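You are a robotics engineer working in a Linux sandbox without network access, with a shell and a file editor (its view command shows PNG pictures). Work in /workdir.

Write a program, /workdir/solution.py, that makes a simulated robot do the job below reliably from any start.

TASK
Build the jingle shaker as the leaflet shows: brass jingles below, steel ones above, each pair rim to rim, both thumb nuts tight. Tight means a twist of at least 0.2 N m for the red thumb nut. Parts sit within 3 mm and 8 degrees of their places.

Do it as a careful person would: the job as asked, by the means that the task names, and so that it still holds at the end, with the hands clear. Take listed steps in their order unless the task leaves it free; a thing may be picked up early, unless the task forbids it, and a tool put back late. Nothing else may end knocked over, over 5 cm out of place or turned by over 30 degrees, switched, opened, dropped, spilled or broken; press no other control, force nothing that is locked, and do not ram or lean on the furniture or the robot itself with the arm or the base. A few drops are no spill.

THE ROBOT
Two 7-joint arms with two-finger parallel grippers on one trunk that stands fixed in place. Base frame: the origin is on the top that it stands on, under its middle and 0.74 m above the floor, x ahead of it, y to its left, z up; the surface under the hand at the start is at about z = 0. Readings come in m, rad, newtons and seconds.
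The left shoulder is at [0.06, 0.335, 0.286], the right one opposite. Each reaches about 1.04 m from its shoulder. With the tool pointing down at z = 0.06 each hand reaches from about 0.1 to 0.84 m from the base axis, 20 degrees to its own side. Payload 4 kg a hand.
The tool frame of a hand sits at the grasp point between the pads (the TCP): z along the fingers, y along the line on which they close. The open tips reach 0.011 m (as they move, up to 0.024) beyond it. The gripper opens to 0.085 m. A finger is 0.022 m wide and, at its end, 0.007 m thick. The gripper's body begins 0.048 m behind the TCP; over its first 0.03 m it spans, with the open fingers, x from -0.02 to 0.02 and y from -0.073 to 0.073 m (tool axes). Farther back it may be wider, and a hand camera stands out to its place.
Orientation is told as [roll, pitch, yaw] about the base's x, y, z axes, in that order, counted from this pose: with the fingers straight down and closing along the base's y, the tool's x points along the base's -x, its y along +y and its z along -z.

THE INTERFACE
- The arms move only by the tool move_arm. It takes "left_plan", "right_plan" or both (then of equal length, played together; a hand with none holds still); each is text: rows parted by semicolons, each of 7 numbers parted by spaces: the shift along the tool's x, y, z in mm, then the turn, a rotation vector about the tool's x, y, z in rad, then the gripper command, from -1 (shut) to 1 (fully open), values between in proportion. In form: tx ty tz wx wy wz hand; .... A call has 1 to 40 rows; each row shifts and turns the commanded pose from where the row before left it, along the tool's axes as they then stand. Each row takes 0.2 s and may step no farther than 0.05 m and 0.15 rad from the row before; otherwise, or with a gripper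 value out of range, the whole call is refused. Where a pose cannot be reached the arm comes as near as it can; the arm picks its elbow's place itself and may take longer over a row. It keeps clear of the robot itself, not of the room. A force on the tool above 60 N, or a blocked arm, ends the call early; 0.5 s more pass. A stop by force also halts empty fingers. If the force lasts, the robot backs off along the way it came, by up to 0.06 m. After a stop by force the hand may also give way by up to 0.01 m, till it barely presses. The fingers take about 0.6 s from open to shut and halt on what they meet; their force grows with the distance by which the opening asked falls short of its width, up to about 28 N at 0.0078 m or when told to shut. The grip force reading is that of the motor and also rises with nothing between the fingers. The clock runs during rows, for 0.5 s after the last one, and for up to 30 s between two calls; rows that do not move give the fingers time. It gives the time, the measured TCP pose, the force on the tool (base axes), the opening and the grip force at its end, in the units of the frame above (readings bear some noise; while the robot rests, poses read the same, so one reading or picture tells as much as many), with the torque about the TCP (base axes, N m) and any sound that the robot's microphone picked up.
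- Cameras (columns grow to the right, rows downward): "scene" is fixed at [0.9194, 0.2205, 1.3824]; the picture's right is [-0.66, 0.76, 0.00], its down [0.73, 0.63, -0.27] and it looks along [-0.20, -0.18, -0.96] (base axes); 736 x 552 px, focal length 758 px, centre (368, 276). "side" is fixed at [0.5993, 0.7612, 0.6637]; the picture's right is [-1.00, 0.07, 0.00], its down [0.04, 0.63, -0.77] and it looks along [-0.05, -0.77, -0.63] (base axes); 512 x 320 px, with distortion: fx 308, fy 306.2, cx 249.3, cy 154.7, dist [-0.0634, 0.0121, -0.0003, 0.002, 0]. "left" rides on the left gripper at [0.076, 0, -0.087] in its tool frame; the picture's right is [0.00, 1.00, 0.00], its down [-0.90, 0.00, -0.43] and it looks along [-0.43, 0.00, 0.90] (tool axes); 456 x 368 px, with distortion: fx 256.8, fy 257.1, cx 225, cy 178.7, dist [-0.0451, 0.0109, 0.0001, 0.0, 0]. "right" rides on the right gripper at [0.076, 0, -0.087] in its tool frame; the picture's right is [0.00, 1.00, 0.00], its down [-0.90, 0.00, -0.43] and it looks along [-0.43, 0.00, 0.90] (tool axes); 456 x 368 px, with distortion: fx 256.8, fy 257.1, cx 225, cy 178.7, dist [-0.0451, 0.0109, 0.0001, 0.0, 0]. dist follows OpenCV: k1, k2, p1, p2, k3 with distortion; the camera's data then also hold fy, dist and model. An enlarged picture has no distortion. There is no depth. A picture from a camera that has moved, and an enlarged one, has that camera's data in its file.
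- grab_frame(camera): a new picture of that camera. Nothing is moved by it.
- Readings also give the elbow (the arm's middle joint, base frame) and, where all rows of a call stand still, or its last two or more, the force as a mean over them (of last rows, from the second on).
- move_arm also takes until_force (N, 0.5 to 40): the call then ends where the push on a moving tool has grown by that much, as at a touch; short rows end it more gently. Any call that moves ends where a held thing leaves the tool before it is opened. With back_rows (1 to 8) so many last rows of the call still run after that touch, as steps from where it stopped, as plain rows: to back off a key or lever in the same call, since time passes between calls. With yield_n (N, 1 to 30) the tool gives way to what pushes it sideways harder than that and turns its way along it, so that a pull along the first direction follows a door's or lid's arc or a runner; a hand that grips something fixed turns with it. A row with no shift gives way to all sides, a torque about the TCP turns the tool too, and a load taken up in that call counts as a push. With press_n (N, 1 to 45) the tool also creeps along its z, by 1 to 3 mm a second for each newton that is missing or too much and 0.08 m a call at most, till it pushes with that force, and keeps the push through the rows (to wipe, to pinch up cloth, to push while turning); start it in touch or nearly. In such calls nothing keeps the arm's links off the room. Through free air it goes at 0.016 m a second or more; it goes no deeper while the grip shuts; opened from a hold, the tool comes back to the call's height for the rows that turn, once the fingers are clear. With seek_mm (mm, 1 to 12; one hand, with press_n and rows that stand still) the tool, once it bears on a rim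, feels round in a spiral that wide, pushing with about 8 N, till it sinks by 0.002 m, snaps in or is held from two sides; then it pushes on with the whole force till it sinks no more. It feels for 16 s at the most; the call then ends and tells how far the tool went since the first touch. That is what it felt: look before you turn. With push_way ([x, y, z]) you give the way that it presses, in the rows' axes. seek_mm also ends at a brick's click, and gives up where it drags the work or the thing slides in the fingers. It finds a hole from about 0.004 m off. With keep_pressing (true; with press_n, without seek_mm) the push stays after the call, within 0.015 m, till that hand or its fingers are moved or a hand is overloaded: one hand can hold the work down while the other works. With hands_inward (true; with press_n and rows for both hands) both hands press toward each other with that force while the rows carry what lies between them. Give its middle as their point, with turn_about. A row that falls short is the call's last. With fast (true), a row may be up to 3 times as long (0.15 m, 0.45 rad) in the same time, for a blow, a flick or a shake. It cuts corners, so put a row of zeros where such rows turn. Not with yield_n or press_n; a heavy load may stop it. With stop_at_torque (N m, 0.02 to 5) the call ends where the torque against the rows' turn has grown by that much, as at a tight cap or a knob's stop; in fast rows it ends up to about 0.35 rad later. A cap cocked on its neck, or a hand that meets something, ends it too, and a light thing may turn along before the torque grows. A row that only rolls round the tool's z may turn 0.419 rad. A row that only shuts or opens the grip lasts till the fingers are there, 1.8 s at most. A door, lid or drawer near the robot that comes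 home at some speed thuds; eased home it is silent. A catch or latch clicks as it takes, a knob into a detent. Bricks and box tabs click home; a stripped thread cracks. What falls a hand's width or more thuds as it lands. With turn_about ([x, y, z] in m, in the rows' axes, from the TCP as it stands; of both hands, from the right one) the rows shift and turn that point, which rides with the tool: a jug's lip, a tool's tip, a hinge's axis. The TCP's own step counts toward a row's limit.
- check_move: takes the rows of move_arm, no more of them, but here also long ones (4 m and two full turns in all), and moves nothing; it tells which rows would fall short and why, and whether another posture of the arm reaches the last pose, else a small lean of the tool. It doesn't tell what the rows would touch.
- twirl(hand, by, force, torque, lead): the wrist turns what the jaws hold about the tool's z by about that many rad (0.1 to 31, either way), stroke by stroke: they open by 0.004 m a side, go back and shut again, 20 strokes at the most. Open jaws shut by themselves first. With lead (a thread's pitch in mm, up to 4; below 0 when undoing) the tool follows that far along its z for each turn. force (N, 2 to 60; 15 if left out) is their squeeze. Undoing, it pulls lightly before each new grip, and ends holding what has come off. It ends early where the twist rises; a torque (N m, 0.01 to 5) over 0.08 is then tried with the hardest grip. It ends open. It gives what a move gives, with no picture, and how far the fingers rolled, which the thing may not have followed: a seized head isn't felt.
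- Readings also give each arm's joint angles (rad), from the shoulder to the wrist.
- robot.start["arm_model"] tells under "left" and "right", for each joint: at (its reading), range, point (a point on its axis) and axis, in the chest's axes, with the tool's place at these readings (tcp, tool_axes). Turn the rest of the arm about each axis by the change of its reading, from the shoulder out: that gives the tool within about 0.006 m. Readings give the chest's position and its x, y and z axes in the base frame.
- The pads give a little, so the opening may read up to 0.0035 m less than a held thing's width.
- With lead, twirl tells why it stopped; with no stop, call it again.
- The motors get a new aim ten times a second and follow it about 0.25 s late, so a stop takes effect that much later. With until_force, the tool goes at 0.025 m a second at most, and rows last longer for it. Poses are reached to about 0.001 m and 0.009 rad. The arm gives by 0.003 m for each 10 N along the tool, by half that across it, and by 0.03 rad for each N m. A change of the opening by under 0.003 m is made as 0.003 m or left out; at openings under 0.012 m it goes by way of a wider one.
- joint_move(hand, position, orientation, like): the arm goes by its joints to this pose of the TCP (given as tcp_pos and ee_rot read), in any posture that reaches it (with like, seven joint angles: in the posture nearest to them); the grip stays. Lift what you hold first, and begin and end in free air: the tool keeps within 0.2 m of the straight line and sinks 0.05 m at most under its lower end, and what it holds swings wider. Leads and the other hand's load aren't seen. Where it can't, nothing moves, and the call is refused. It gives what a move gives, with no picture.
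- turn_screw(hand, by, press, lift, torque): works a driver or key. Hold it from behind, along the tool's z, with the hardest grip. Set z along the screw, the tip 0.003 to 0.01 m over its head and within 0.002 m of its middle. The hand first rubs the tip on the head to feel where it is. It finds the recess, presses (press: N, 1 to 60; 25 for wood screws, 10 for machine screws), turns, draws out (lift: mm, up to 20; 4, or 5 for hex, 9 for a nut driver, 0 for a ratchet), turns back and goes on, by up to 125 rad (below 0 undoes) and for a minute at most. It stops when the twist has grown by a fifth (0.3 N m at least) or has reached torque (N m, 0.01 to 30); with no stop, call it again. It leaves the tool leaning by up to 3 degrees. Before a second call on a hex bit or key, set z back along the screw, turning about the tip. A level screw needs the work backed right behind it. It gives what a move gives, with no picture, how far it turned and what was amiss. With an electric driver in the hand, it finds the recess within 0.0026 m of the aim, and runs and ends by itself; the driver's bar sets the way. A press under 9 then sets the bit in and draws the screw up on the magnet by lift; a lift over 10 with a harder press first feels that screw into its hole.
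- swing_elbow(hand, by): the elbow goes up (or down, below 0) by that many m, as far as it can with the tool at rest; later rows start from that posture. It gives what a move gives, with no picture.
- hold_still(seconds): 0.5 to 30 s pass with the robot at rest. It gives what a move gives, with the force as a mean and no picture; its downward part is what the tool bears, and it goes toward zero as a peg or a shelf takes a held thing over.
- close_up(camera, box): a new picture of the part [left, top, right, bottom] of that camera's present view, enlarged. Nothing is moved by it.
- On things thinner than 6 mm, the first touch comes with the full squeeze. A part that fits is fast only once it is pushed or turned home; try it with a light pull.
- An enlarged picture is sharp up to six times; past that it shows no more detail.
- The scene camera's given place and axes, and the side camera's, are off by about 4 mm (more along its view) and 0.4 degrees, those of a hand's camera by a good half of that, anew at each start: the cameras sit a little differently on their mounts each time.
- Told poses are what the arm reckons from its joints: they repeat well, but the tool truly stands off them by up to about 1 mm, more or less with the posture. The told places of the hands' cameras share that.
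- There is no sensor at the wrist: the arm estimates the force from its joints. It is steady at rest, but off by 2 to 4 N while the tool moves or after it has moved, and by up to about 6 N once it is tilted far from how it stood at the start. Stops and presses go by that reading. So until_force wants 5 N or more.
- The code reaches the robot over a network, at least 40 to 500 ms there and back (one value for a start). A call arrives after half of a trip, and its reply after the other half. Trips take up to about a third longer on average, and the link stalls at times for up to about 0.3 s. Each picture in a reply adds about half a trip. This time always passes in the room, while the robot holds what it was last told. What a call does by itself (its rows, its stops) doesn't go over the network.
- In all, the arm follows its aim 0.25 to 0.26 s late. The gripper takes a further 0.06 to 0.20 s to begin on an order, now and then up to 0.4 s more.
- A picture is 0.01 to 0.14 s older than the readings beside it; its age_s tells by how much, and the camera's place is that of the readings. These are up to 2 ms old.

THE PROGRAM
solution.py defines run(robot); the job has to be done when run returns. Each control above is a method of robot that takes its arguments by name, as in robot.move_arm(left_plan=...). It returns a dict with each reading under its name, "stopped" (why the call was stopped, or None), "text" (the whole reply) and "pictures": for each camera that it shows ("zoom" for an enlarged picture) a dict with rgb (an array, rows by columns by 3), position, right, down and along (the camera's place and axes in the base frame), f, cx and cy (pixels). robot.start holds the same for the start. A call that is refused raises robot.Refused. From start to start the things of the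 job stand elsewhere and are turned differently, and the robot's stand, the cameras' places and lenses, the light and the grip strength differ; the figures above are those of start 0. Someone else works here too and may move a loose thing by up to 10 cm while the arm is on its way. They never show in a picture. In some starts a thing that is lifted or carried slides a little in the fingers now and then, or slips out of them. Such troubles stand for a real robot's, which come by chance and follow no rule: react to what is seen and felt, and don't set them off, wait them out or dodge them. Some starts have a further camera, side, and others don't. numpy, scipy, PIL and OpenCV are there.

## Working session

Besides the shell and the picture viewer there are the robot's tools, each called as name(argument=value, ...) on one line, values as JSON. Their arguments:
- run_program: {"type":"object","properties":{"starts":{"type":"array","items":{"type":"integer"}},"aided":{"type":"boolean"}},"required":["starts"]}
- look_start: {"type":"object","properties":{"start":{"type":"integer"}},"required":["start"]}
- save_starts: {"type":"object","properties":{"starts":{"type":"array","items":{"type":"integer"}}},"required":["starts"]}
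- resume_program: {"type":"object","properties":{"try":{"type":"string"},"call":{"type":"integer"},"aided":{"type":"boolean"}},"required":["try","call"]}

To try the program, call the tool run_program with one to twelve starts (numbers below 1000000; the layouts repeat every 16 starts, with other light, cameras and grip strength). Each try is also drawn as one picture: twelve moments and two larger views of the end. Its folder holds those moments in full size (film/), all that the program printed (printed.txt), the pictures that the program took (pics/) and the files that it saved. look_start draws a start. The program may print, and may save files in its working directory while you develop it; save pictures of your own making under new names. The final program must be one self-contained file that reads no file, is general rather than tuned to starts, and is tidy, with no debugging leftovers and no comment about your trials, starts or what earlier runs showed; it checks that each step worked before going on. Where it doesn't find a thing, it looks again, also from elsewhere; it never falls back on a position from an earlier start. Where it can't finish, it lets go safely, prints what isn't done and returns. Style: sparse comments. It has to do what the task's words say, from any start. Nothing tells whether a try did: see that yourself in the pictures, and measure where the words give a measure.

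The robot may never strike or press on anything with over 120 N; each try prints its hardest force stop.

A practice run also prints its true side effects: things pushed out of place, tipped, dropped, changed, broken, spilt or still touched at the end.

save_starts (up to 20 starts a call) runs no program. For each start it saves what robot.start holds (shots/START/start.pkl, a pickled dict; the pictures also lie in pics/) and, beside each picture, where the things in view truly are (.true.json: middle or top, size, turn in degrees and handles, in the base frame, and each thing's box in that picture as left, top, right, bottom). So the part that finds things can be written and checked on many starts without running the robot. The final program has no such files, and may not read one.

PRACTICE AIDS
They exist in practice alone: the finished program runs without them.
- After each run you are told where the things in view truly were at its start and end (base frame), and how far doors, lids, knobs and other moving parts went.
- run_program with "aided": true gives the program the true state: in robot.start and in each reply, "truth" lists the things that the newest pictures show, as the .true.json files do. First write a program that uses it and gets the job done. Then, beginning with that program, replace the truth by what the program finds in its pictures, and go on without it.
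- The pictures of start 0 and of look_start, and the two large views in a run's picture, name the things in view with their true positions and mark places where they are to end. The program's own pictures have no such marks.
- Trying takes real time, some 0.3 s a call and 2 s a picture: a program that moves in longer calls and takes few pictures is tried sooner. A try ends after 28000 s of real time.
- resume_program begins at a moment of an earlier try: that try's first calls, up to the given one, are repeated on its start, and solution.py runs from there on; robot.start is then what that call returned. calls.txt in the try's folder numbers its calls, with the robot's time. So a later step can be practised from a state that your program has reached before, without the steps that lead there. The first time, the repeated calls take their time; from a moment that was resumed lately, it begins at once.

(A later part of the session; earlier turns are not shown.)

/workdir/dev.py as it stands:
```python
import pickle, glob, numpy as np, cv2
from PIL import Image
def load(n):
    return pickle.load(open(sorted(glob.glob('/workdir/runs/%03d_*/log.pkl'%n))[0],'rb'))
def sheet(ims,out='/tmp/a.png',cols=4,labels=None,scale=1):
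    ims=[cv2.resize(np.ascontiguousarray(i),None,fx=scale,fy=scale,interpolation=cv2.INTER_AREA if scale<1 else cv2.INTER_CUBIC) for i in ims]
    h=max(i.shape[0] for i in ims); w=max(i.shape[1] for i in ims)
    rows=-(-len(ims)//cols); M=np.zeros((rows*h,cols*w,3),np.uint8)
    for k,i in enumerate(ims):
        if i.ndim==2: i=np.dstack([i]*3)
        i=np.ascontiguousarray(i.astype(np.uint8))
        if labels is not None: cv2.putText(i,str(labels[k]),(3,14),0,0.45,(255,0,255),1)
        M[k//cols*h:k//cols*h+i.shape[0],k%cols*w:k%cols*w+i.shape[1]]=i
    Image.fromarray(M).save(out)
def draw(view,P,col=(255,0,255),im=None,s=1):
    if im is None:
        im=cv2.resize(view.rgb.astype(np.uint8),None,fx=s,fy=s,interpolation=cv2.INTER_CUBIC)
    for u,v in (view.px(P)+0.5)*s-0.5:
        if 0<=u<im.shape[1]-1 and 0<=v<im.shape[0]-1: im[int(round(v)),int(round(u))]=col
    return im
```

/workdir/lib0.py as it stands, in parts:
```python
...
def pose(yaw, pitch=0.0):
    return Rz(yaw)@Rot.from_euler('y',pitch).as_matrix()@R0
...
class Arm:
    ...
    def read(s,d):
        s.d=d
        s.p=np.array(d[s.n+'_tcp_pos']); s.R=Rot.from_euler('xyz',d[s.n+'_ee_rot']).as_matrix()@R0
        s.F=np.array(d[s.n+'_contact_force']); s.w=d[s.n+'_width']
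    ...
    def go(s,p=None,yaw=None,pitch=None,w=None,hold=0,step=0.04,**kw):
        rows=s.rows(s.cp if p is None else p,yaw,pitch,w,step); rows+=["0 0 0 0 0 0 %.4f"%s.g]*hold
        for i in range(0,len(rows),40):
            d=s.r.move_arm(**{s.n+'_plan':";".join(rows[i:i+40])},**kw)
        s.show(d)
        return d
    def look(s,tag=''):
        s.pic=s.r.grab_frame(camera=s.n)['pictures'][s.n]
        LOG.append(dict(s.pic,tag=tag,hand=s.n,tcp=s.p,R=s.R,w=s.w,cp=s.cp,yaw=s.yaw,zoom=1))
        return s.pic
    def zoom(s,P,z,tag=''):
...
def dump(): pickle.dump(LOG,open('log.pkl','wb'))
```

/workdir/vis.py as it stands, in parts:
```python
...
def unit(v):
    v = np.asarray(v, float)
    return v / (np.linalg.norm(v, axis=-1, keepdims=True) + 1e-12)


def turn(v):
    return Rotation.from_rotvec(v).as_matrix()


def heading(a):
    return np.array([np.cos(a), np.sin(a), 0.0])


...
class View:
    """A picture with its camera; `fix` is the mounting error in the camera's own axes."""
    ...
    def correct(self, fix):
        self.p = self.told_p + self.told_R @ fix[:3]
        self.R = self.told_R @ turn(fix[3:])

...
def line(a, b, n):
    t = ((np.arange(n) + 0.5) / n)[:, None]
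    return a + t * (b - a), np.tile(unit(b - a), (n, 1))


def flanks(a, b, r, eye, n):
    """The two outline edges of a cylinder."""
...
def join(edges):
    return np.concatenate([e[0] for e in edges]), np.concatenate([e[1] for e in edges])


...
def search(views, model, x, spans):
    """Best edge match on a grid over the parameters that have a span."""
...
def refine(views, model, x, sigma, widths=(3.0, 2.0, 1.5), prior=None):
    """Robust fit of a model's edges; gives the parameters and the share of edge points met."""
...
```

View /tmp/a.png

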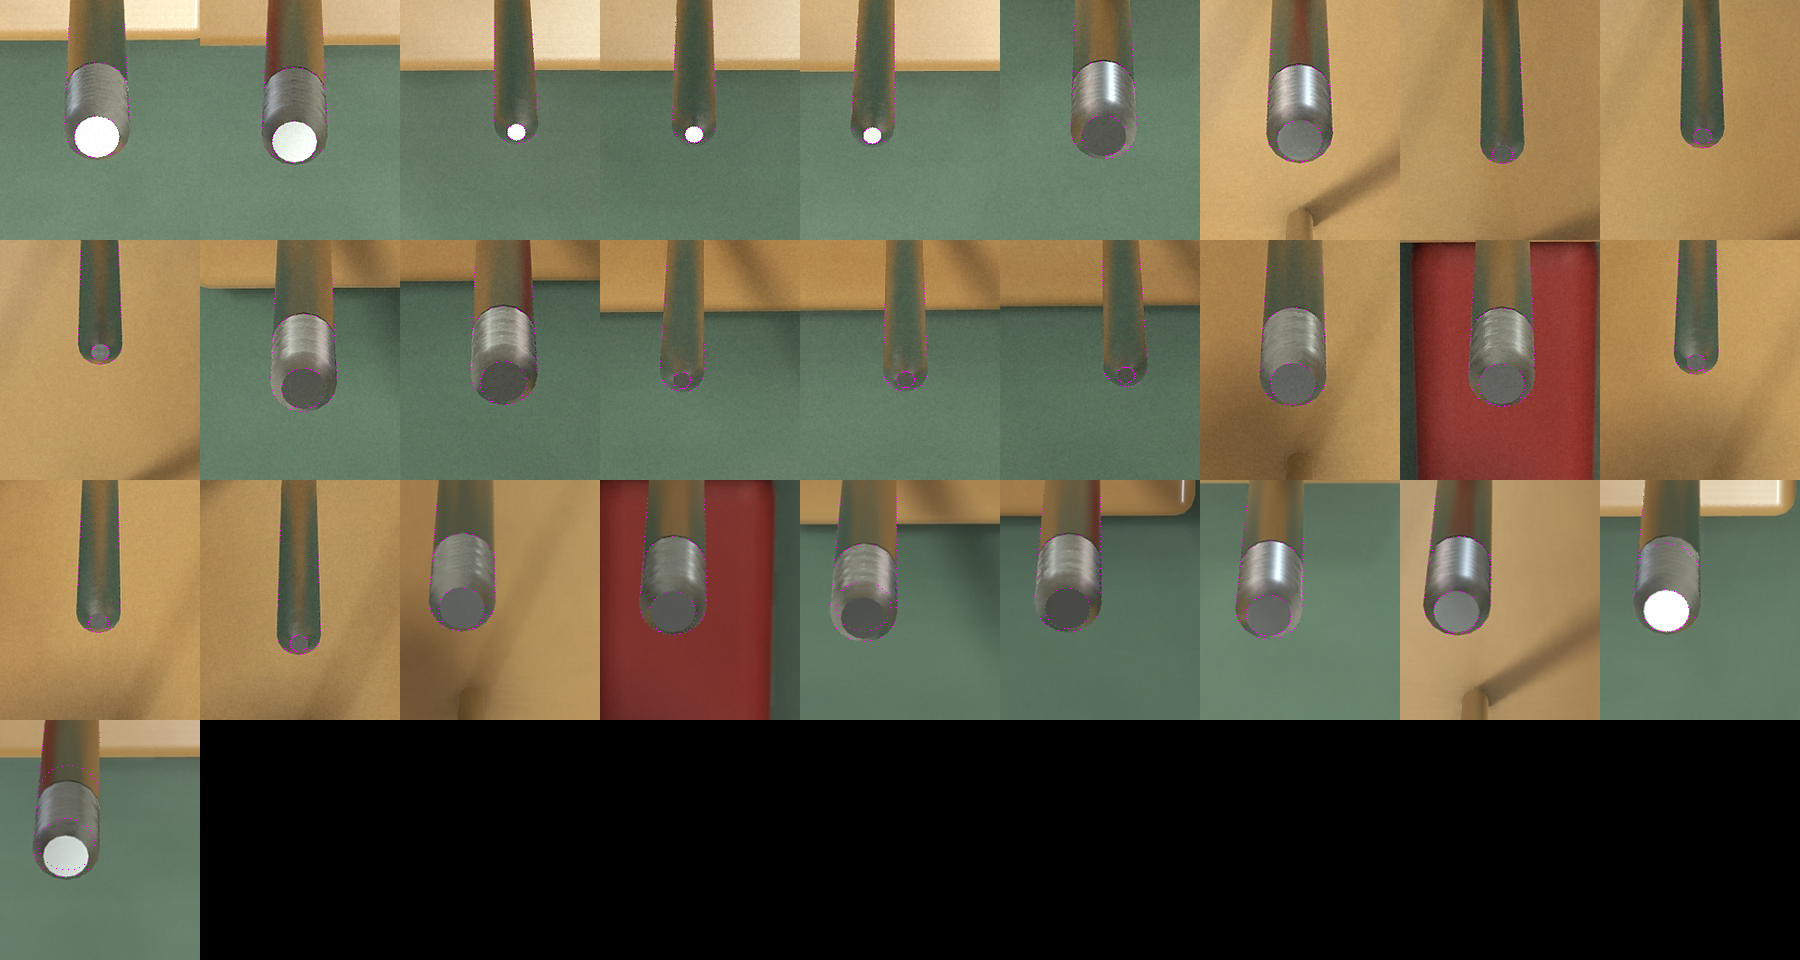

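```bash
cd /workdir; cat > t3.py <<'EOF'
from dev import *; from vis import *
np.set_printoptions(suppress=True,linewidth=200)
L=load(5); fix=np.array([-0.3,-2.41,0.76,1.07,-0.24,-0.08])*1e-3
A=np.array([406.21,36.05,0])/1e3; B=np.array([585.63,-84.44,0])/1e3
c=(A+B)/2; u=unit(B-A); n=np.cross(UP,u); print(c,np.degrees(np.arctan2(u[1],u[0])))
ims=[]
def rbox(c,u,x0,x1,hw,z0,z1,r,eye,ends=(0,1),dens=300):
    n=np.cross(UP,u); E=[]
    for out,along,off,lo,hi,k in ((n,u,hw,x0,x1,None),(-n,u,hw,x0,x1,None),(u,n,x1,-hw,hw,1),(-u,n,-x0,-hw,hw,0)):
        if k is not None and k not in ends: continue
        side=(eye-c)@out>off
        z=z0+r if side else z1-r
        q=c+out*(off-r)+UP*z
        e=eye-q; e=unit(e-(e@along)*along); m=np.cross(along,e); m=m*np.sign(m@out)
        E.append(line(q+r*m+along*(lo+r+0.002),q+r*m+along*(hi-r-0.002),40 if k is None else 14))
    return E
V=[View(p,fix) for p in L[:28]]
def fm(x,v): return join(rbox(c,u,x[0],x[1],x[2],0,x[3],x[4],v.p)+rbox(c,u,x[1],x[5],x[6],x[7],x[8],x[9],v.p,(1,)))
x0=[-0.125,0.125,0.023,0.02,0.002,0.215,0.014,0,0.02,0.004]
x,q=refine(V,fm,x0,[0.002]*10,(8,5,3,2,1.5)); print('frame',x*1000,q)
ims+=[draw(V[i],fm(x,V[i])[0]) for i in (0,1,3,17,21,24)]
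# spacer
def sp(x,v):
    b=x[:3]; r,h,rh,rc=x[3:]
    return join([arc(b+h*UP,UP,r,v.p),arc(b,UP,r,v.p,'near',20),arc(b+h*UP,UP,rh,v.p,n=24),arc(b+(h-rh+rc)*UP,UP,rc,v.p,'far',n=12)]+flanks(b,b+h*UP,r,v.p,10))
for idx,b in (((28,38),[0.548,0.11,0]),((35,45),[0.622,0.264,0.009])):
    V=[View(L[i],fix) for i in idx]
    x=search(V,sp,b+[0.01,0.026,0.0045,0.0035],[0.004,0.004,0.002,0,0,0,0])
    x,q=refine(V,sp,x,[0.002]*7,(3,2,1.5)); print('spacer',x*1000,q)
    ims+=[draw(v,sp(x,v)[0]) for v in V]
def nut(x,v):
    t=x[:3]; ax=turn([x[3],x[4],0])@UP; r,h,rh=x[5:]
    return join([arc(t,ax,r,v.p,n=60),arc(t-h*ax,ax,r,v.p,'near',20),arc(t,ax,rh,v.p,n=40)])
for idx,uv,tl in (((29,39),((228,252),(286,198)),0),((30,40),((282,262),(298,141)),-0.4)):
    V=[View(L[i],fix) for i in idx]
    M=[np.eye(3)-np.outer(v.ray(p),v.ray(p)) for v,p in zip(V,uv)]
    t=np.linalg.solve(sum(M),sum(m@v.p for m,v in zip(M,V))); print(t)
    x,q=refine(V,nut,np.r_[t,0,tl,0.0125,0.012,0.003],[0.002]*3+[0.1,0.1]+[0.002]*3,(8,5,4,3)); print('nut',x*1000,q)
    ims+=[draw(v,nut(x,v)[0]) for v in V]
def rail(x,v):
    c=x[:3]; u=heading(x[3]); r1,r2,hw,hl,p1,p2,th=x[4:]
    return join([arc(c+u*s,UP,r,v.p,n=20) for s,r in ((0,r1),(p1,r1),(-p1,r1),(p2,r2),(-p2,r2))]+rbox(c*[1,1,0],u,-hl,hl,hw,c[2]-th,c[2],0.0,v.p))
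for idx,c0 in (((32,33,42,43,37,47),[0.506,0.308,0.031,np.radians(7)]),((34,44,37,47),[0.498,0.379,0.031,np.radians(7)])):
    V=[View(L[i],fix) for i in idx]
    x=search(V,rail,c0+[0.003,0.004,0.016,0.125,0.056,0.108,0.01],[0.008,0.008,0,0.02]+[0]*7)
    x,q=refine(V,rail,x,[0.002]*3+[0.01]+[0.002]*7,(5,3,2,1.5)); print('rail',x*1000,q)
    ims+=[draw(v,rail(x,v)[0]) for v in V[:2]]
sheet(ims,cols=6,scale=0.7)
import json
def pic(f):
    d=json.load(open(f+'.json')); d['rgb']=np.array(Image.open(f+'.png').convert('RGB')); return d
fr=np.array([2.8,0.01,4.43,-0.34,1.32,-0.3])*1e-3
def jg(x,v):
    t=x[:3]; r1,r2,r3,h=x[3:]
    return join([arc(t,UP,0.022,v.p,n=60),arc(t,UP,r1,v.p,n=50),arc(t+h*UP,UP,r2,v.p,n=30),arc(t+h*UP,UP,r3,v.p,'near',n=12)])
ims=[]
for f,t,h in (('006',[0.69,-0.266,0.028],-0.005),('010',[0.614,-0.269,0.0195],0.005),('015',[0.538,-0.272,0.028],-0.005),('019',[0.462,-0.275,0.0195],0.005)):
    v=View(pic('runs/003_start0/pics/%s_zoom'%f),fr)
    x=search([v],jg,t+[0.019,0.0075,0.003,h],[0.004,0.004,0.003,0,0,0,0])
    x,q=refine([v],jg,x,[0.002]*7,(5,3,2,1.5)); print('jingle',x*1000,q)
    ims.append(draw(v,jg(x,v)[0]))
sheet(ims,'/tmp/b.png')
EOF
python3 t3.py
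```

```text
[ 0.49592  -0.024195  0.      ] -33.883444826877984
frame [-124.98441775  124.97303164   23.11955892   20.51053223    6.88884828  212.68762373   13.39519731    1.20752174   18.42953612    5.3720427 ] 0.761026991441738
spacer [547.32877174 110.24252169   1.04202055   9.79057894  25.83458448   4.22206399   3.42352719] 0.9439655172413793
spacer [621.8260409  263.7177029   10.33760892   9.76232233  25.71419682   4.19579526   3.43129934] 0.9482758620689655
[0.4858711  0.2250833  0.02407802]
nut [485.85845511 225.05463221  24.33884165  -7.1551918  -11.20995178  13.05162403  10.45338102   3.06506892] 0.6625
[0.34792321 0.21557904 0.01576302]
nut [ 348.08719205  215.76683973   16.99169646   20.69657201 -296.83599336   13.16885393   10.50160991    3.06457415] 0.7541666666666667
rail [506.49586052 308.19331271  30.71770094 114.35802068   2.77534788   3.48875909  15.95038181 124.70359622  56.3055831  107.81567561   9.35137294] 0.829153605015674
rail [498.39582129 375.71880323  30.59931714 118.33185936   2.69752109   2.84617918  15.80340319 124.04894691  55.55267143 107.56614042  10.21932386] 0.9047619047619048
jingle [ 691.21665457 -264.7428906    24.13262689   18.81358126    7.75783925    2.91956552   -4.70711256] 0.8881578947368421
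jingle [ 615.21188851 -267.70948573   16.40912916   18.95454201    7.93127332    2.89920077    4.99955541] 0.868421052631579
jingle [ 539.47273201 -270.75250288   24.60772015   18.7861898     7.74218717    2.8868673    -4.76440648] 0.9539473684210527
jingle [ 463.65217928 -274.10980176   16.73911657   18.95897898    7.93745271    2.88144653    4.82888265] 0.9144736842105263
```

View /tmp/a.png

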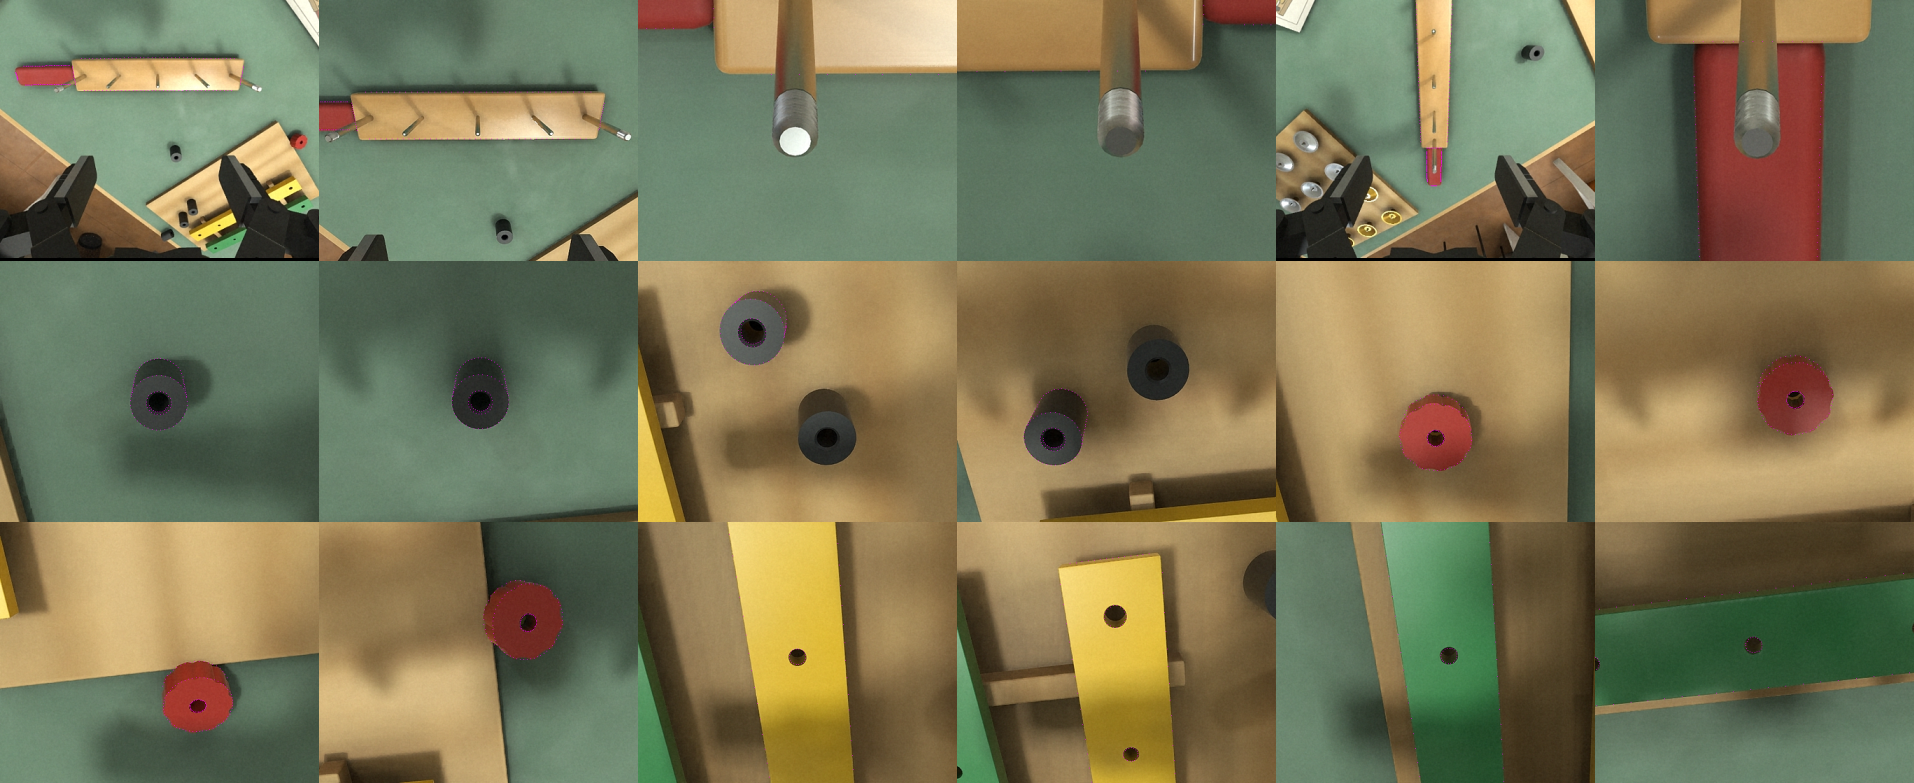

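```bash
cd /workdir; cat > t4.py <<'EOF'
from dev import *; from vis import *
import time, json
np.set_printoptions(suppress=True,linewidth=200,precision=2)
L=load(5)
src=open('t3.py').read(); exec(src[src.index('def rbox'):src.index('V=[View')])
def post(tip,eye,bolt):
    r0,r1,d1=(0.002,0.003,0.0015) if bolt else (0.0008,0.002,0.002)
    E=[arc(tip,UP,r0,eye,'all',20),arc(tip-d1*UP,UP,r1,eye,'far',12)]+flanks(tip-d1*UP,tip-0.06*UP,r1,eye,20)
    if bolt: E.append(arc(tip-0.0107*UP,UP,r1,eye,'near',12))
    return E
def fm(x,v):
    v.correct(x[3:9]); c=np.r_[x[:2],0]; u=heading(x[2]); s=x[9:]
    E=rbox(c,u,-0.125,0.125,0.023,0,s[0],s[1],v.p)+rbox(c,u,0.125,0.215,s[2],0,s[3],s[4],v.p,(1,))
    for k in (-0.108,-0.056,0,0.056,0.108): E+=post(c+k*u+UP*(0.101 if abs(k)>0.1 else 0.089),v.p,abs(k)>0.1)
    return join(E)
F={}
for h,idx,f0 in (('left',range(28),[-0.3,-2.41,0.76,1.07,-0.24,-0.08]),('right',range(48,64),[2.6,-0.5,0,0,0,0])):
  for sel in ('all','zoom','wide'):
    V=[View(L[i]) for i in idx if sel=='all' or (L[i]['zoom']==1)==(sel=='wide')]
    x0=np.r_[0.4959,-0.0242,np.radians(-33.88),np.array(f0)/1e3,0.019,0.003,0.013,0.018,0.004]
    t=time.time()
    x,q=refine(V,fm,x0,[0.002,0.002,0.01]+[0.003]*3+[0.005]*3+[0.002]*5,(8,5,3,2,1.5)); print(h,sel,x*1000,q,time.time()-t)
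    if sel=='zoom': F[h]=x[3:9]
pickle.dump(F,open('/tmp/F.pkl','wb'))
EOF
python3 t4.py; sed -i "s/fix=np.array.*/fix=pickle.load(open('\/tmp\/F.pkl','rb'))['left']/; s/^fr=.*/fr=pickle.load(open('\/tmp\/F.pkl','rb'))['right']/" t3.py; python3 t3.py
```

```text
left all [ 495.87  -24.21 -590.93    0.11   -2.5    -1.01   -0.14   -3.      4.23   18.39    3.43   14.01   19.87    9.5 ] 0.7992738589211619 2.7517642974853516
left zoom [ 495.87  -24.21 -590.95    0.13   -2.43   -0.98    0.37   -3.13    4.28   17.41    2.43   14.01   18.15    7.56] 0.7645961077046121 2.3027639389038086
left wide [ 495.96  -24.2  -587.73   -0.1    -1.56   -1.03    3.07   -1.09    0.94   19.4     3.69   13.52   17.68    5.95] 0.8845776031434185 0.3997321128845215
right all [ 495.62  -23.55 -589.93    3.11    0.22    0.92    2.21   -0.59    2.04   18.55    3.48   14.01   20.01    9.62] 0.8219091673675357 1.5659451484680176
right zoom [ 495.61  -23.55 -589.95    3.1     0.34    1.03    3.06   -0.56    2.     18.06    3.23   13.97   18.75    7.83] 0.8150735294117647 1.1434192657470703
right wide [ 495.71  -23.44 -588.83    2.75    0.72    0.7     3.41    0.98    1.01   18.76    2.51   13.61   18.54    7.16] 0.8672566371681416 0.3971593379974365
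[ 0.49592  -0.024195  0.      ] -33.883444826877984
frame [-125.25757895  125.36686157   23.15186571   19.07853785    5.14359205  215.3184477    14.00050365    2.17824224   17.98301761    7.39569439] 0.9299279633267845
spacer [547.2963211  110.21077736   0.31620573   9.93126103  26.0726299    4.28323337   3.47126292] 0.9439655172413793
spacer [622.19329449 263.75171944   9.78625485   9.90943084  25.89772226   4.26222836   3.48395099] 0.9525862068965517
[0.48565101 0.22511088 0.02358662]
nut [485.63997909 225.07711111  23.87310964  -1.74382549  -6.53467318  13.21103972  10.83108981   3.10069612] 0.6458333333333334
[0.34760187 0.2154312  0.01519429]
nut [ 347.77525633  215.61307192   16.43823568   21.30301295 -295.43374282   13.3468601    10.66088858    3.10502897] 0.775
rail [506.43019332 308.16580899  30.64485835 112.92428353   2.78242      3.50388411  16.09553295 125.19629635  55.99304908 108.1018023    9.77028178] 0.9659969088098919
rail [498.71381149 375.59809873  30.97692815 113.14889877   2.77072914   2.86376135  15.9506791  124.60874527  55.8472233  107.95772012   9.96553059] 0.9483471074380165
jingle [ 689.62372248 -264.75707666   27.05140242   18.79919195    7.7527038     2.91630885   -4.69926933] 0.8618421052631579
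jingle [ 613.59793675 -267.72975109   19.31013755   18.9445656     7.92311203    2.89530285    5.06865032] 0.875
jingle [ 537.94303951 -270.76837694   27.44084317   18.7856923     7.74452622    2.8847258    -4.78496984] 0.9539473684210527
jingle [ 461.92460016 -274.13310513   19.78458152   18.92652836    7.91694544    2.8712971     4.94472437] 0.8881578947368421
```

```bash
cd /workdir; cat >> lib0.py <<'EOF'
UP=np.array([0,0,1.])
def tipz(w): return np.sqrt(0.0572**2-(w/2-0.0053)**2)-0.033
def rebase(A,k=1.0):
    A.cp=A.cp+k*(A.p-A.cp)
def to(A,p,yaw=None,w=None,tol=0.00025,n=3,**kw):
    p=np.array(p,float); rebase(A)
    A.go(p,yaw,w=w,**kw)
    for i in range(n):
        if np.linalg.norm(A.p-p)<tol: break
        rebase(A); A.go(p)
def hd(a): return np.array([np.cos(a),np.sin(a),0])
EOF
cat lib0.py > solution.py; cat >> solution.py <<'EOF'
def run(robot):
    L=Arm(robot,'left'); R=Arm(robot,'right')
    L.go([0.4,0.45,0.3],1.0)
    a=-0.58995; u=hd(a); c=np.array([0.4956,-0.02355,0])
    o=np.array([0.6896,-0.2648,0]); ex=-hd(np.radians(2.25))*0.076; ey=-hd(np.radians(92.25))*0.076
    R.go([0.55,-0.2,0.15],a)
    for w in (0.0,0.044,0.085):
        to(R,[0.45,-0.17,tipz(w)+0.006],w=w,hold=3,n=0); R.go(hold=2)
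        for k in range(5): R.go(R.cp-[0,0,0.002],hold=2)
        R.go(R.cp+[0,0,0.03])
    R.go(R.cp+[0,0,0.12])
    for row in (0,1):
      for k in range(3):
        print('== jingle',row,k)
        J=o+row*ex+k*ey+UP*(0.0272 if row==0 else 0.0192)
        dz=tipz(0.044)-0.005
        to(R,J+UP*0.11,w=0.056,n=0); to(R,J+UP*(dz+0.02),n=1); R.zoom(J,3,'pre')
        to(R,J+UP*dz,n=1); R.go(w=0,hold=3); R.zoom(J,2.5,'grip')
        R.go(R.cp+UP*0.015,step=0.005); R.go(R.cp+UP*0.09)
        P=c+(k-1)*0.056*u+UP*0.089
        to(R,P+UP*(dz+0.025)-0.035*pose(a)[:,0],n=0); R.look('held'); R.zoom(R.p+R.R@[0.012,0,dz],2.0,'held')
        base=0.005 if row==0 else 0.0
        to(R,P+UP*(dz+base+0.006),n=1); to(R,P+UP*(dz+base+0.002),n=2)
        R.go(R.cp-UP*0.012,step=0.002,hold=2,until_force=6); R.zoom(R.p+R.R@[0,0,dz],2.5,'on')
        R.go([*R.cp[:2],0.018+dz+0.0075+0.006*row],step=0.01,hold=2,until_force=6)
        R.go(w=0.056,hold=2); R.go(R.cp+UP*0.09); R.zoom(P*[1,1,0.3],2.5,'after')
    dump()
EOF
```

```text
(no output)
```

run_program(starts=[0], aided=true)

```text
start 0: the program ran to its end; ended at 201 s after 169 calls; force stops 0; side effects: none; picture: runs/006_start0/film.png
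truly, at the start (base frame, m): shaker frame middle [0.533, -0.049, 0.051], turned -34.0 degrees; brass jingle middle [0.696, -0.418, 0.025], turned -178.0 degrees; brass jingle middle [0.693, -0.342, 0.025], turned -178.0 degrees; brass jingle middle [0.69, -0.266, 0.025], turned -178.0 degrees; brass jingle middle [0.62, -0.421, 0.021], turned -178.0 degrees; brass jingle middle [0.617, -0.345, 0.021], turned -178.0 degrees; brass jingle middle [0.614, -0.269, 0.021], turned -178.0 degrees; shaker spacer middle [0.548, 0.11, 0.013], turned 4.0 degrees; shaker spacer middle [0.622, 0.264, 0.022], turned -173.0 degrees; yellow shaker rail middle [0.506, 0.308, 0.026], turned -173.0 degrees; steel jingle middle [0.544, -0.424, 0.025], turned -178.0 degrees; steel jingle middle [0.541, -0.348, 0.025], turned -178.0 degrees; steel jingle middle [0.538, -0.272, 0.025], turned -178.0 degrees; steel jingle middle [0.468, -0.427, 0.021], turned -178.0 degrees; steel jingle middle [0.465, -0.351, 0.021], turned -178.0 degrees; steel jingle middle [0.462, -0.275, 0.021], turned -178.0 degrees
truly, at the end (base frame, m): shaker frame middle [0.534, -0.049, 0.051], turned -34.0 degrees; brass jingle middle [0.543, -0.055, 0.021], turned -179.0 degrees; brass jingle middle [0.496, -0.024, 0.021], turned -179.0 degrees; brass jingle middle [0.451, 0.007, 0.021], turned -179.0 degrees; brass jingle middle [0.543, -0.056, 0.026], turned -180.0 degrees; brass jingle middle [0.496, -0.025, 0.026], turned 180.0 degrees; brass jingle middle [0.449, 0.006, 0.026], turned -179.0 degrees; shaker spacer middle [0.548, 0.11, 0.013], turned 4.0 degrees; shaker spacer middle [0.622, 0.264, 0.022], turned -173.0 degrees; yellow shaker rail middle [0.506, 0.308, 0.026], turned -173.0 degrees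; steel jingle middle [0.544, -0.424, 0.025], turned -178.0 degrees; steel jingle middle [0.541, -0.348, 0.025], turned -178.0 degrees; steel jingle middle [0.538, -0.272, 0.025], turned -178.0 degrees; steel jingle middle [0.468, -0.427, 0.021], turned -178.0 degrees; steel jingle middle [0.465, -0.351, 0.021], turned -178.0 degrees; steel jingle middle [0.462, -0.275, 0.021], turned -178.0 degrees
 -0.4196  0.0364] err [0.1 0.1 0.5] [2 2 2] F [1.  0.1 1.1] T [-0.22, 0.17, 0.07] w 0.0563 0.0 q [-0.36  0.94 -0.38  1.37  0.38  0.91  2.44]  
r t 178.7 p [ 0.6196 -0.4195  0.0362] err [-0.   0.2  0.3] [2 1 2] F [0.8 0.2 1. ] T [-0.24, 0.15, 0.07] w 0.0563 0.0 q [-0.36  0.94 -0.38  1.37  0.38  0.91  2.44]  
r t 180.4 p [ 0.6196 -0.4196  0.0363] err [-0.   0.1  0.4] [2 1 2] F [1.  0.2 1.2] T [-0.23, 0.16, 0.07] w 0.0431 28.4 q [-0.36  0.93 -0.38  1.37  0.38  0.91  2.44]  
r t 181.8 p [ 0.6197 -0.4203  0.0506] err [ 0.1 -0.6 -0.3] [2 1 2] F [ 2.7  1.9 -2.7] T [-0.37, 0.41, -0.04] w 0.0431 27.5 q [-0.37  0.91 -0.38  1.36  0.37  0.94  2.45]  
r t 183.8 p [ 0.6191 -0.4205  0.1397] err [-0.5 -0.8 -1.2] [2 1 2] F [ 3.2  0.8 -0.5] T [-0.18, 0.36, -0.18] w 0.0431 27.5 q [-0.37  0.79 -0.4   1.28  0.31  1.13  2.5 ]  
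r t 187.1 p [ 0.5718 -0.0749  0.1321] err [ 0.6 -0.7  1.4] [2 1 0] F [ 1.  -0.6 -1.6] T [0.04, 0.16, -0.04] w 0.0431 28.1 q [ 0.25  0.81 -0.4   1.27  0.32  1.12  1.87]  
r t 189.3 p [ 0.541  -0.0541  0.111 ] err [-1.1  0.6 -0.7] [2 1 2] F [1.6 0.2 1.2] T [0.0, 0.28, 0.0] w 0.0431 28.0 q [ 0.31  0.8  -0.37  1.37  0.31  1.03  1.81]  
r t 190.2 p [ 0.5429 -0.0544  0.1121] err [0.8 0.3 0.4] [2 1 2] F [2.1 1.2 1.5] T [-0.19, 0.3, -0.06] w 0.0431 27.5 q [ 0.31  0.8  -0.38  1.36  0.31  1.03  1.81]  
r t 191.1 p [ 0.5416 -0.0551  0.1075] err [-0.5 -0.4 -0.2] [1 2 2] F [ 0.5 -0.8  0.8] T [0.04, 0.12, -0.04] w 0.0431 27.7 q [ 0.31  0.8  -0.37  1.37  0.31  1.02  1.81]  
r t 191.9 p [ 0.5427 -0.0543  0.108 ] err [0.6 0.4 0.3] [2 1 2] F [ 0.6 -0.4  0.3] T [-0.01, 0.04, -0.06] w 0.0431 27.9 q [ 0.31  0.81 -0.37  1.37  0.31  1.02  1.81]  
r t 192.8 p [ 0.5415 -0.0555  0.1075] err [-0.6 -0.8 -0.2] [2 1 2] F [ 1.8  0.8 -0.3] T [-0.12, 0.25, -0.08] w 0.0431 27.5 q [ 0.31  0.8  -0.37  1.38  0.31  1.02  1.81]  
r t 195.0 p [ 0.5413 -0.055   0.0957] err [-0.8 -0.3 -0. ] [2 1 2] F [ 1.8  1.5 -0.2] T [-0.17, 0.24, -0.05] w 0.0431 27.8 q [ 0.31  0.82 -0.37  1.39  0.32  0.99  1.8 ]  
r t 198.2 p [ 0.5422 -0.0552  0.0482] err [ 0.1 -0.5 -0. ] [2 1 2] F [ 2.3 -1.3  0.2] T [0.06, 0.32, 0.0] w 0.0431 27.9 q [ 0.32  0.89 -0.35  1.42  0.34  0.89  1.78]  
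r t 199.7 p [ 0.5423 -0.0552  0.0483] err [ 0.2 -0.5  0.1] [2 1 2] F [ 2.2 -1.2  0.5] T [0.05, 0.31, 0.0] w 0.0563 0.0 q [ 0.32  0.89 -0.35  1.42  0.34  0.89  1.78]  
r t 200.9 p [ 0.5419 -0.0556  0.1383] err [-0.2 -0.9  0.1] [2 1 2] F [ 1.7 -1.1 -0.7] T [-0.01, 0.19, -0.1] w 0.0563 0.1 q [ 0.3   0.77 -0.4   1.34  0.3   1.09  1.82]
```

```bash
cd /workdir; sed -n 3,75p runs/006*/printed.txt | cut -d' ' -f3- | sed 's/ q .*\]//; s/ T \[[^]]*\]//' ; python3 -c "
from dev import *
L=load(6)
idx=list(range(0,6))+list(range(12,18))+list(range(18,24))+list(range(30,36))
sheet([L[i]['rgb'] for i in idx],'/tmp/a.png',6,[(i,L[i]['tag']) for i in idx],0.7)
"
```

```text
6.2 p [ 0.4497 -0.1701  0.0311] err [-0.3 -0.1  1.1] [-2  1 -2] F [0.6 0.9 0.7] w 0.0 22.9  
7.5 p [ 0.4497 -0.1702  0.031 ] err [-0.3 -0.2  1. ] [-2  1 -2] F [0.6 0.7 0.8] w 0.0 22.3  
8.8 p [ 0.4496 -0.1701  0.0288] err [-0.4 -0.1  0.8] [-2  1 -2] F [ 1.1  0.5 -0.2] w 0.0 22.6  
10.0 p [ 0.4494 -0.17    0.027 ] err [-0.6  0.   1. ] [-2  1 -2] F [1.2 0.6 1.2] w 0.0 22.1  
11.3 p [ 0.4496 -0.17    0.0249] err [-0.4  0.   0.9] [-2  1 -2] F [1.8 0.5 0.6] w 0.0 22.5  
12.6 p [ 0.4499 -0.1704  0.0234] err [-0.1 -0.4  1.4] [-2  1 -2] F [ 1.2 -0.1  1.7] w 0.0 22.3  
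13.8 p [ 0.4499 -0.1704  0.0234] err [-0.1 -0.4  3.4] [-2  1 -2] F [ 0.3 -0.7  5.4] w 0.0 23.3  
14.7 p [ 0.4496 -0.1694  0.0509] err [-0.4  0.6  0.9] [-1 -2 -2] F [1.7 0.3 0.3] w 0.0 22.7  
16.2 p [ 0.4502 -0.1703  0.0279] err [ 0.2 -0.3  0.2] [0 0 7] F [ 0.6  1.  -0.2] w 0.0448 0.0  
17.4 p [ 0.4503 -0.1703  0.0279] err [ 0.3 -0.3  0.2] [0 0 7] F [ 0.5  1.2 -0.2] w 0.0448 0.0  
18.6 p [ 0.4502 -0.1705  0.0257] err [ 0.2 -0.5 -0. ] [0 0 7] F [2.9 1.5 0.2] w 0.0448 0.1  
19.9 p [ 0.4501 -0.1705  0.0236] err [ 0.1 -0.5 -0.1] [0 0 7] F [2.4 1.3 1.8] w 0.0448 0.0  
21.2 p [ 0.4502 -0.1703  0.0217] err [ 0.2 -0.3 -0. ] [0 0 7] F [1.4 1.6 1.5] w 0.0448 0.0  
22.4 p [ 0.4507 -0.1701  0.0213] err [ 0.7 -0.1  1.6] [0 0 7] F [1.6 1.3 4.5] w 0.0448 0.9  
23.7 p [ 0.4506 -0.1701  0.0213] err [ 0.6 -0.1  3.6] [0 0 7] F [1.2 1.7 7.6] w 0.0448 0.1  
24.6 p [ 0.4503 -0.1706  0.0481] err [ 0.3 -0.6  0.4] [ 0 -2  5] F [ 3.2  0.2 -0.2] w 0.0448 0.1  
26.0 p [ 0.4499 -0.1699  0.016 ] err [-0.1  0.1 -0.5] [0 0 5] F [0.8 0.  1.2] w 0.0848 0.0  
27.3 p [ 0.45   -0.1699  0.0162] err [ 0.   0.1 -0.3] [-1 -2  5] F [0.8 0.  1.1] w 0.0848 0.2  
28.5 p [ 0.4499 -0.1699  0.0144] err [-0.1  0.1 -0.1] [0 0 5] F [0.7 1.1 1.2] w 0.0848 0.1  
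29.9 p [ 0.4501 -0.1697  0.0122] err [ 0.1  0.3 -0.3] [0 0 5] F [2.4 0.6 0.9] w 0.0848 0.2  
31.1 p [ 0.4502 -0.1697  0.0106] err [0.2 0.3 0.1] [0 0 5] F [1.2 0.4 2.1] w 0.0848 0.5  
32.4 p [ 0.4503 -0.1696  0.0104] err [0.3 0.4 1.9] [0 0 5] F [0.5 0.2 5.7] w 0.0851 1.2  
33.6 p [ 0.4504 -0.1695  0.0102] err [0.4 0.5 3.7] [0 0 5] F [-0.6 -0.2 10.3] w 0.0857 1.7  
34.5 p [ 0.4495 -0.1705  0.036 ] err [-0.5 -0.5 -0.5] [ 0 -2  5] F [ 2.3 -0.8 -0.1] w 0.0848 0.0  
35.8 p [ 0.4501 -0.17    0.1568] err [0.1 0.  0.3] [ 2 -5  7] F [ 0.6  1.4 -0.4] w 0.0848 0.1  
0 0
37.8 p [ 0.6902 -0.2644  0.136 ] err [ 0.6  0.4 -1.2] [4 3 0] F [-0.9  0.1  0.9] w 0.0568 0.1  
38.9 p [ 0.69   -0.2654  0.0643] err [ 0.4 -0.6  0.4] [ 1 -3 -2] F [-0.2 -0.2  0.6] w 0.0568 0.0  
39.7 p [ 0.6888 -0.264   0.0641] err [-0.8  0.8  0.2] [ 2 -1 -2] F [ 0.2  0.2 -1.2] w 0.0568 0.1  
40.8 p [ 0.6907 -0.2647  0.0443] err [1.1 0.1 0.4] [ 3 -2 -2] F [0.4 0.8 0.3] w 0.0568 0.1  
41.6 p [ 0.6879 -0.2652  0.0431] err [-1.7 -0.4 -0.8] [ 2 -1 -2] F [ 1.2  1.6 -0.1] w 0.0568 0.0  
43.3 p [ 0.6881 -0.2652  0.0433] err [-1.5 -0.4 -0.6] [ 2 -1 -2] F [ 1.6  1.6 -0.2] w 0.0431 27.7  
44.8 p [ 0.6887 -0.2649  0.0584] err [-0.9 -0.1 -0.5] [ 3 -2 -2] F [ 0.7 -1.6  1.7] w 0.0431 27.9  
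46.1 p [ 0.6881 -0.2648  0.1487] err [-1.5  0.  -0.2] [ 3 -2  0] F [ 2.6  2.3 -0.4] w 0.0431 27.6  
48.5 p [ 0.4782 -0.0131  0.1308] err [ 0.1 -1.2  0.1] [-1 -2 -1] F [ 0.5  0.1 -0.3] w 0.0431 27.5  
50.0 p [0.4492 0.008  0.1166] err [ 0.1  0.4 -0.1] [ 2 -1 -1] F [ 2.3  0.7 -0.8] w 0.0431 27.7  
50.9 p [0.4495 0.0078 0.1164] err [ 0.4  0.2 -0.3] [ 2 -1 -1] F [ 2.2  0.6 -0.8] w 0.0431 27.8  
51.8 p [0.4486 0.0073 0.1132] err [-0.5 -0.3  0.5] [ 2 -1  0] F [ 2.3  0.6 -1. ] w 0.0431 27.4  
52.6 p [0.4495 0.0078 0.1124] err [ 0.4  0.2 -0.3] [ 2 -1 -2] F [ 2.5  0.7 -0.6] w 0.0431 28.0  
53.5 p [0.4495 0.0078 0.1126] err [ 0.4  0.2 -0.1] [ 2 -1 -2] F [ 2.6  0.6 -0.7] w 0.0431 27.8  
55.7 p [0.4491 0.0075 0.1007] err [ 0.  -0.1 -0. ] [ 2 -1 -2] F [0.7 1.5 1.1] w 0.0431 27.4  
59.3 p [0.4489 0.0075 0.0421] err [-0.2 -0.1 -0.1] [ 2 -1 -2] F [ 0.6 -0.1  1.9] w 0.0431 27.8  
60.8 p [0.4489 0.0075 0.0422] err [-0.2 -0.1 -0. ] [ 2 -1 -2] F [ 0.6 -0.1  2. ] w 0.0563 0.0  
62.0 p [0.4484 0.0084 0.1324] err [-0.7  0.8  0.2] [ 2 -2 -2] F [0.9 1.1 0.2] w 0.0563 0.1  
0 1
65.1 p [ 0.6942 -0.3413  0.1359] err [ 1.6 -0.6 -1.3] [5 2 0] F [1.3 3.  0.1] w 0.0563 0.1  
66.3 p [ 0.6918 -0.3397  0.0639] err [-0.8  1.  -0. ] [ 2 -1 -1] F [0.4 1.1 0.2] w 0.0563 0.2  
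67.2 p [ 0.6927 -0.3411  0.0643] err [ 0.1 -0.4  0.4] [ 2 -1 -1] F [1.4 0.1 0.6] w 0.0563 0.0  
68.3 p [ 0.6932 -0.3406  0.0439] err [ 0.6  0.1 -0. ] [ 1 -3 -1] F [ 1.   0.9 -0.6] w 0.0563 0.0  
69.2 p [ 0.6921 -0.3407  0.0432] err [-0.5  0.  -0.7] [ 2 -1  0] F [ 0.5  1.2 -0.2] w 0.0563 0.1  
70.9 p [ 0.692  -0.3413  0.0438] err [-0.6 -0.6 -0.1] [ 1 -1 -2] F [ 1.3 -0.3  0.6] w 0.0431 28.1  
72.3 p [ 0.6919 -0.3407  0.059 ] err [-0.7  0.   0.1] [ 1 -3 -2] F [ 1.5  1.4 -0.5] w 0.0431 28.3  
73.7 p [ 0.6918 -0.3406  0.1493] err [-0.8  0.1  0.4] [ 2 -4  0] F [ 1.8 -0.4 -0.1] w 0.0431 28.0  
76.2 p [ 0.5243 -0.0439  0.1302] err [-0.4 -0.9 -0.5] [ 2 -1  0] F [ 0.9 -0.2  0.7] w 0.0431 27.8  
77.5 p [ 0.4961 -0.0246  0.1169] err [ 0.5 -1.   0.2] [ 2 -1  0] F [2.7 1.  1.3] w 0.0431 28.0  
78.4 p [ 0.495  -0.0225  0.1159] err [-0.6  1.1 -0.8] [2 2 2] F [2.4 0.9 1.5] w 0.0431 27.3  
79.3 p [ 0.4955 -0.0234  0.1127] err [-0.1  0.2 -0. ] [2 2 2] F [-0.1  0.4 -0.6] w 0.0431 28.3  
81.5 p [ 0.4961 -0.0235  0.1012] err [0.5 0.1 0.5] [2 2 2] F [0.  0.1 1.6] w 0.0431 27.7  
85.1 p [ 0.4961 -0.0238  0.0423] err [ 0.5 -0.3  0.1] [2 2 2] F [ 2.3 -2.   0.5] w 0.0431 27.4  
86.6 p [ 0.4961 -0.0237  0.0424] err [ 0.5 -0.1  0.2] [2 2 2] F [ 2.3 -2.   0.6] w 0.0563 0.0  
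87.8 p [ 0.4955 -0.0237  0.1327] err [-0.1 -0.1  0.5] [3 1 2] F [2.3 0.1 1.2] w 0.0563 0.0  
0 2
91.9 p [ 0.6974 -0.4156  0.1374] err [1.8 1.1 0.2] [3 1 2] F [ 1.7  0.3 -0.9] w 0.0563 0.1  
93.1 p [ 0.6953 -0.4164  0.0639] err [-0.3  0.3 -0. ] [3 1 0] F [ 1.  -0.6  0. ] w 0.0563 0.1  
94.7 p [ 0.6951 -0.4178  0.0632] err [-0.5 -1.1 -0.7] [3 1 2] F [ 1.6 -1.6  0.4] w 0.0563 0.1  
96.0 p [ 0.6959 -0.4167  0.0442] err [ 0.3 -0.   0.3] [3 1 2] F [ 0.6  0.6 -0.7] w 0.0563 0.0  
96.8 p [ 0.6959 -0.4168  0.0443] err [ 0.3 -0.1  0.4] [3 1 2] F [ 0.6  0.5 -0.7] w 0.0563 0.1  
98.7 p [ 0.6957 -0.4163  0.0435] err [ 0.1  0.4 -0.4] [3 1 2] F [ 1.  -0.7 -0.6] w 0.0431 27.5  
100.1 p [ 0.6953 -0.4163  0.0592] err [-0.3  0.4  0.3] [3 1 0] F [ 1.6  0.1 -1.3] w 0.0431 28.3  
101.5 p [ 0.6953 -0.4162  0.1484] err [-0.3  0.5 -0.5] [3 1 2] F [ 0.9  0.  -0.4] w 0.0431 28.4  
104.1 p [ 0.5711 -0.075   0.1306] err [-0.1 -0.8 -0.1] [1 2 0] F [0.4 0.4 0.4] w 0.0431 28.2  
105.4 p [ 0.5422 -0.0555  0.1171] err [ 0.1 -0.8  0.4] [ 2 -1  0] F [2.3 1.2 1.7] w 0.0431 28.2  
106.3 p [ 0.5418 -0.0533  0.117 ] err [-0.3  1.4  0.3] [2 2 2] F [ 0.9 -0.4  0.6] w 0.0431 27.5  
```

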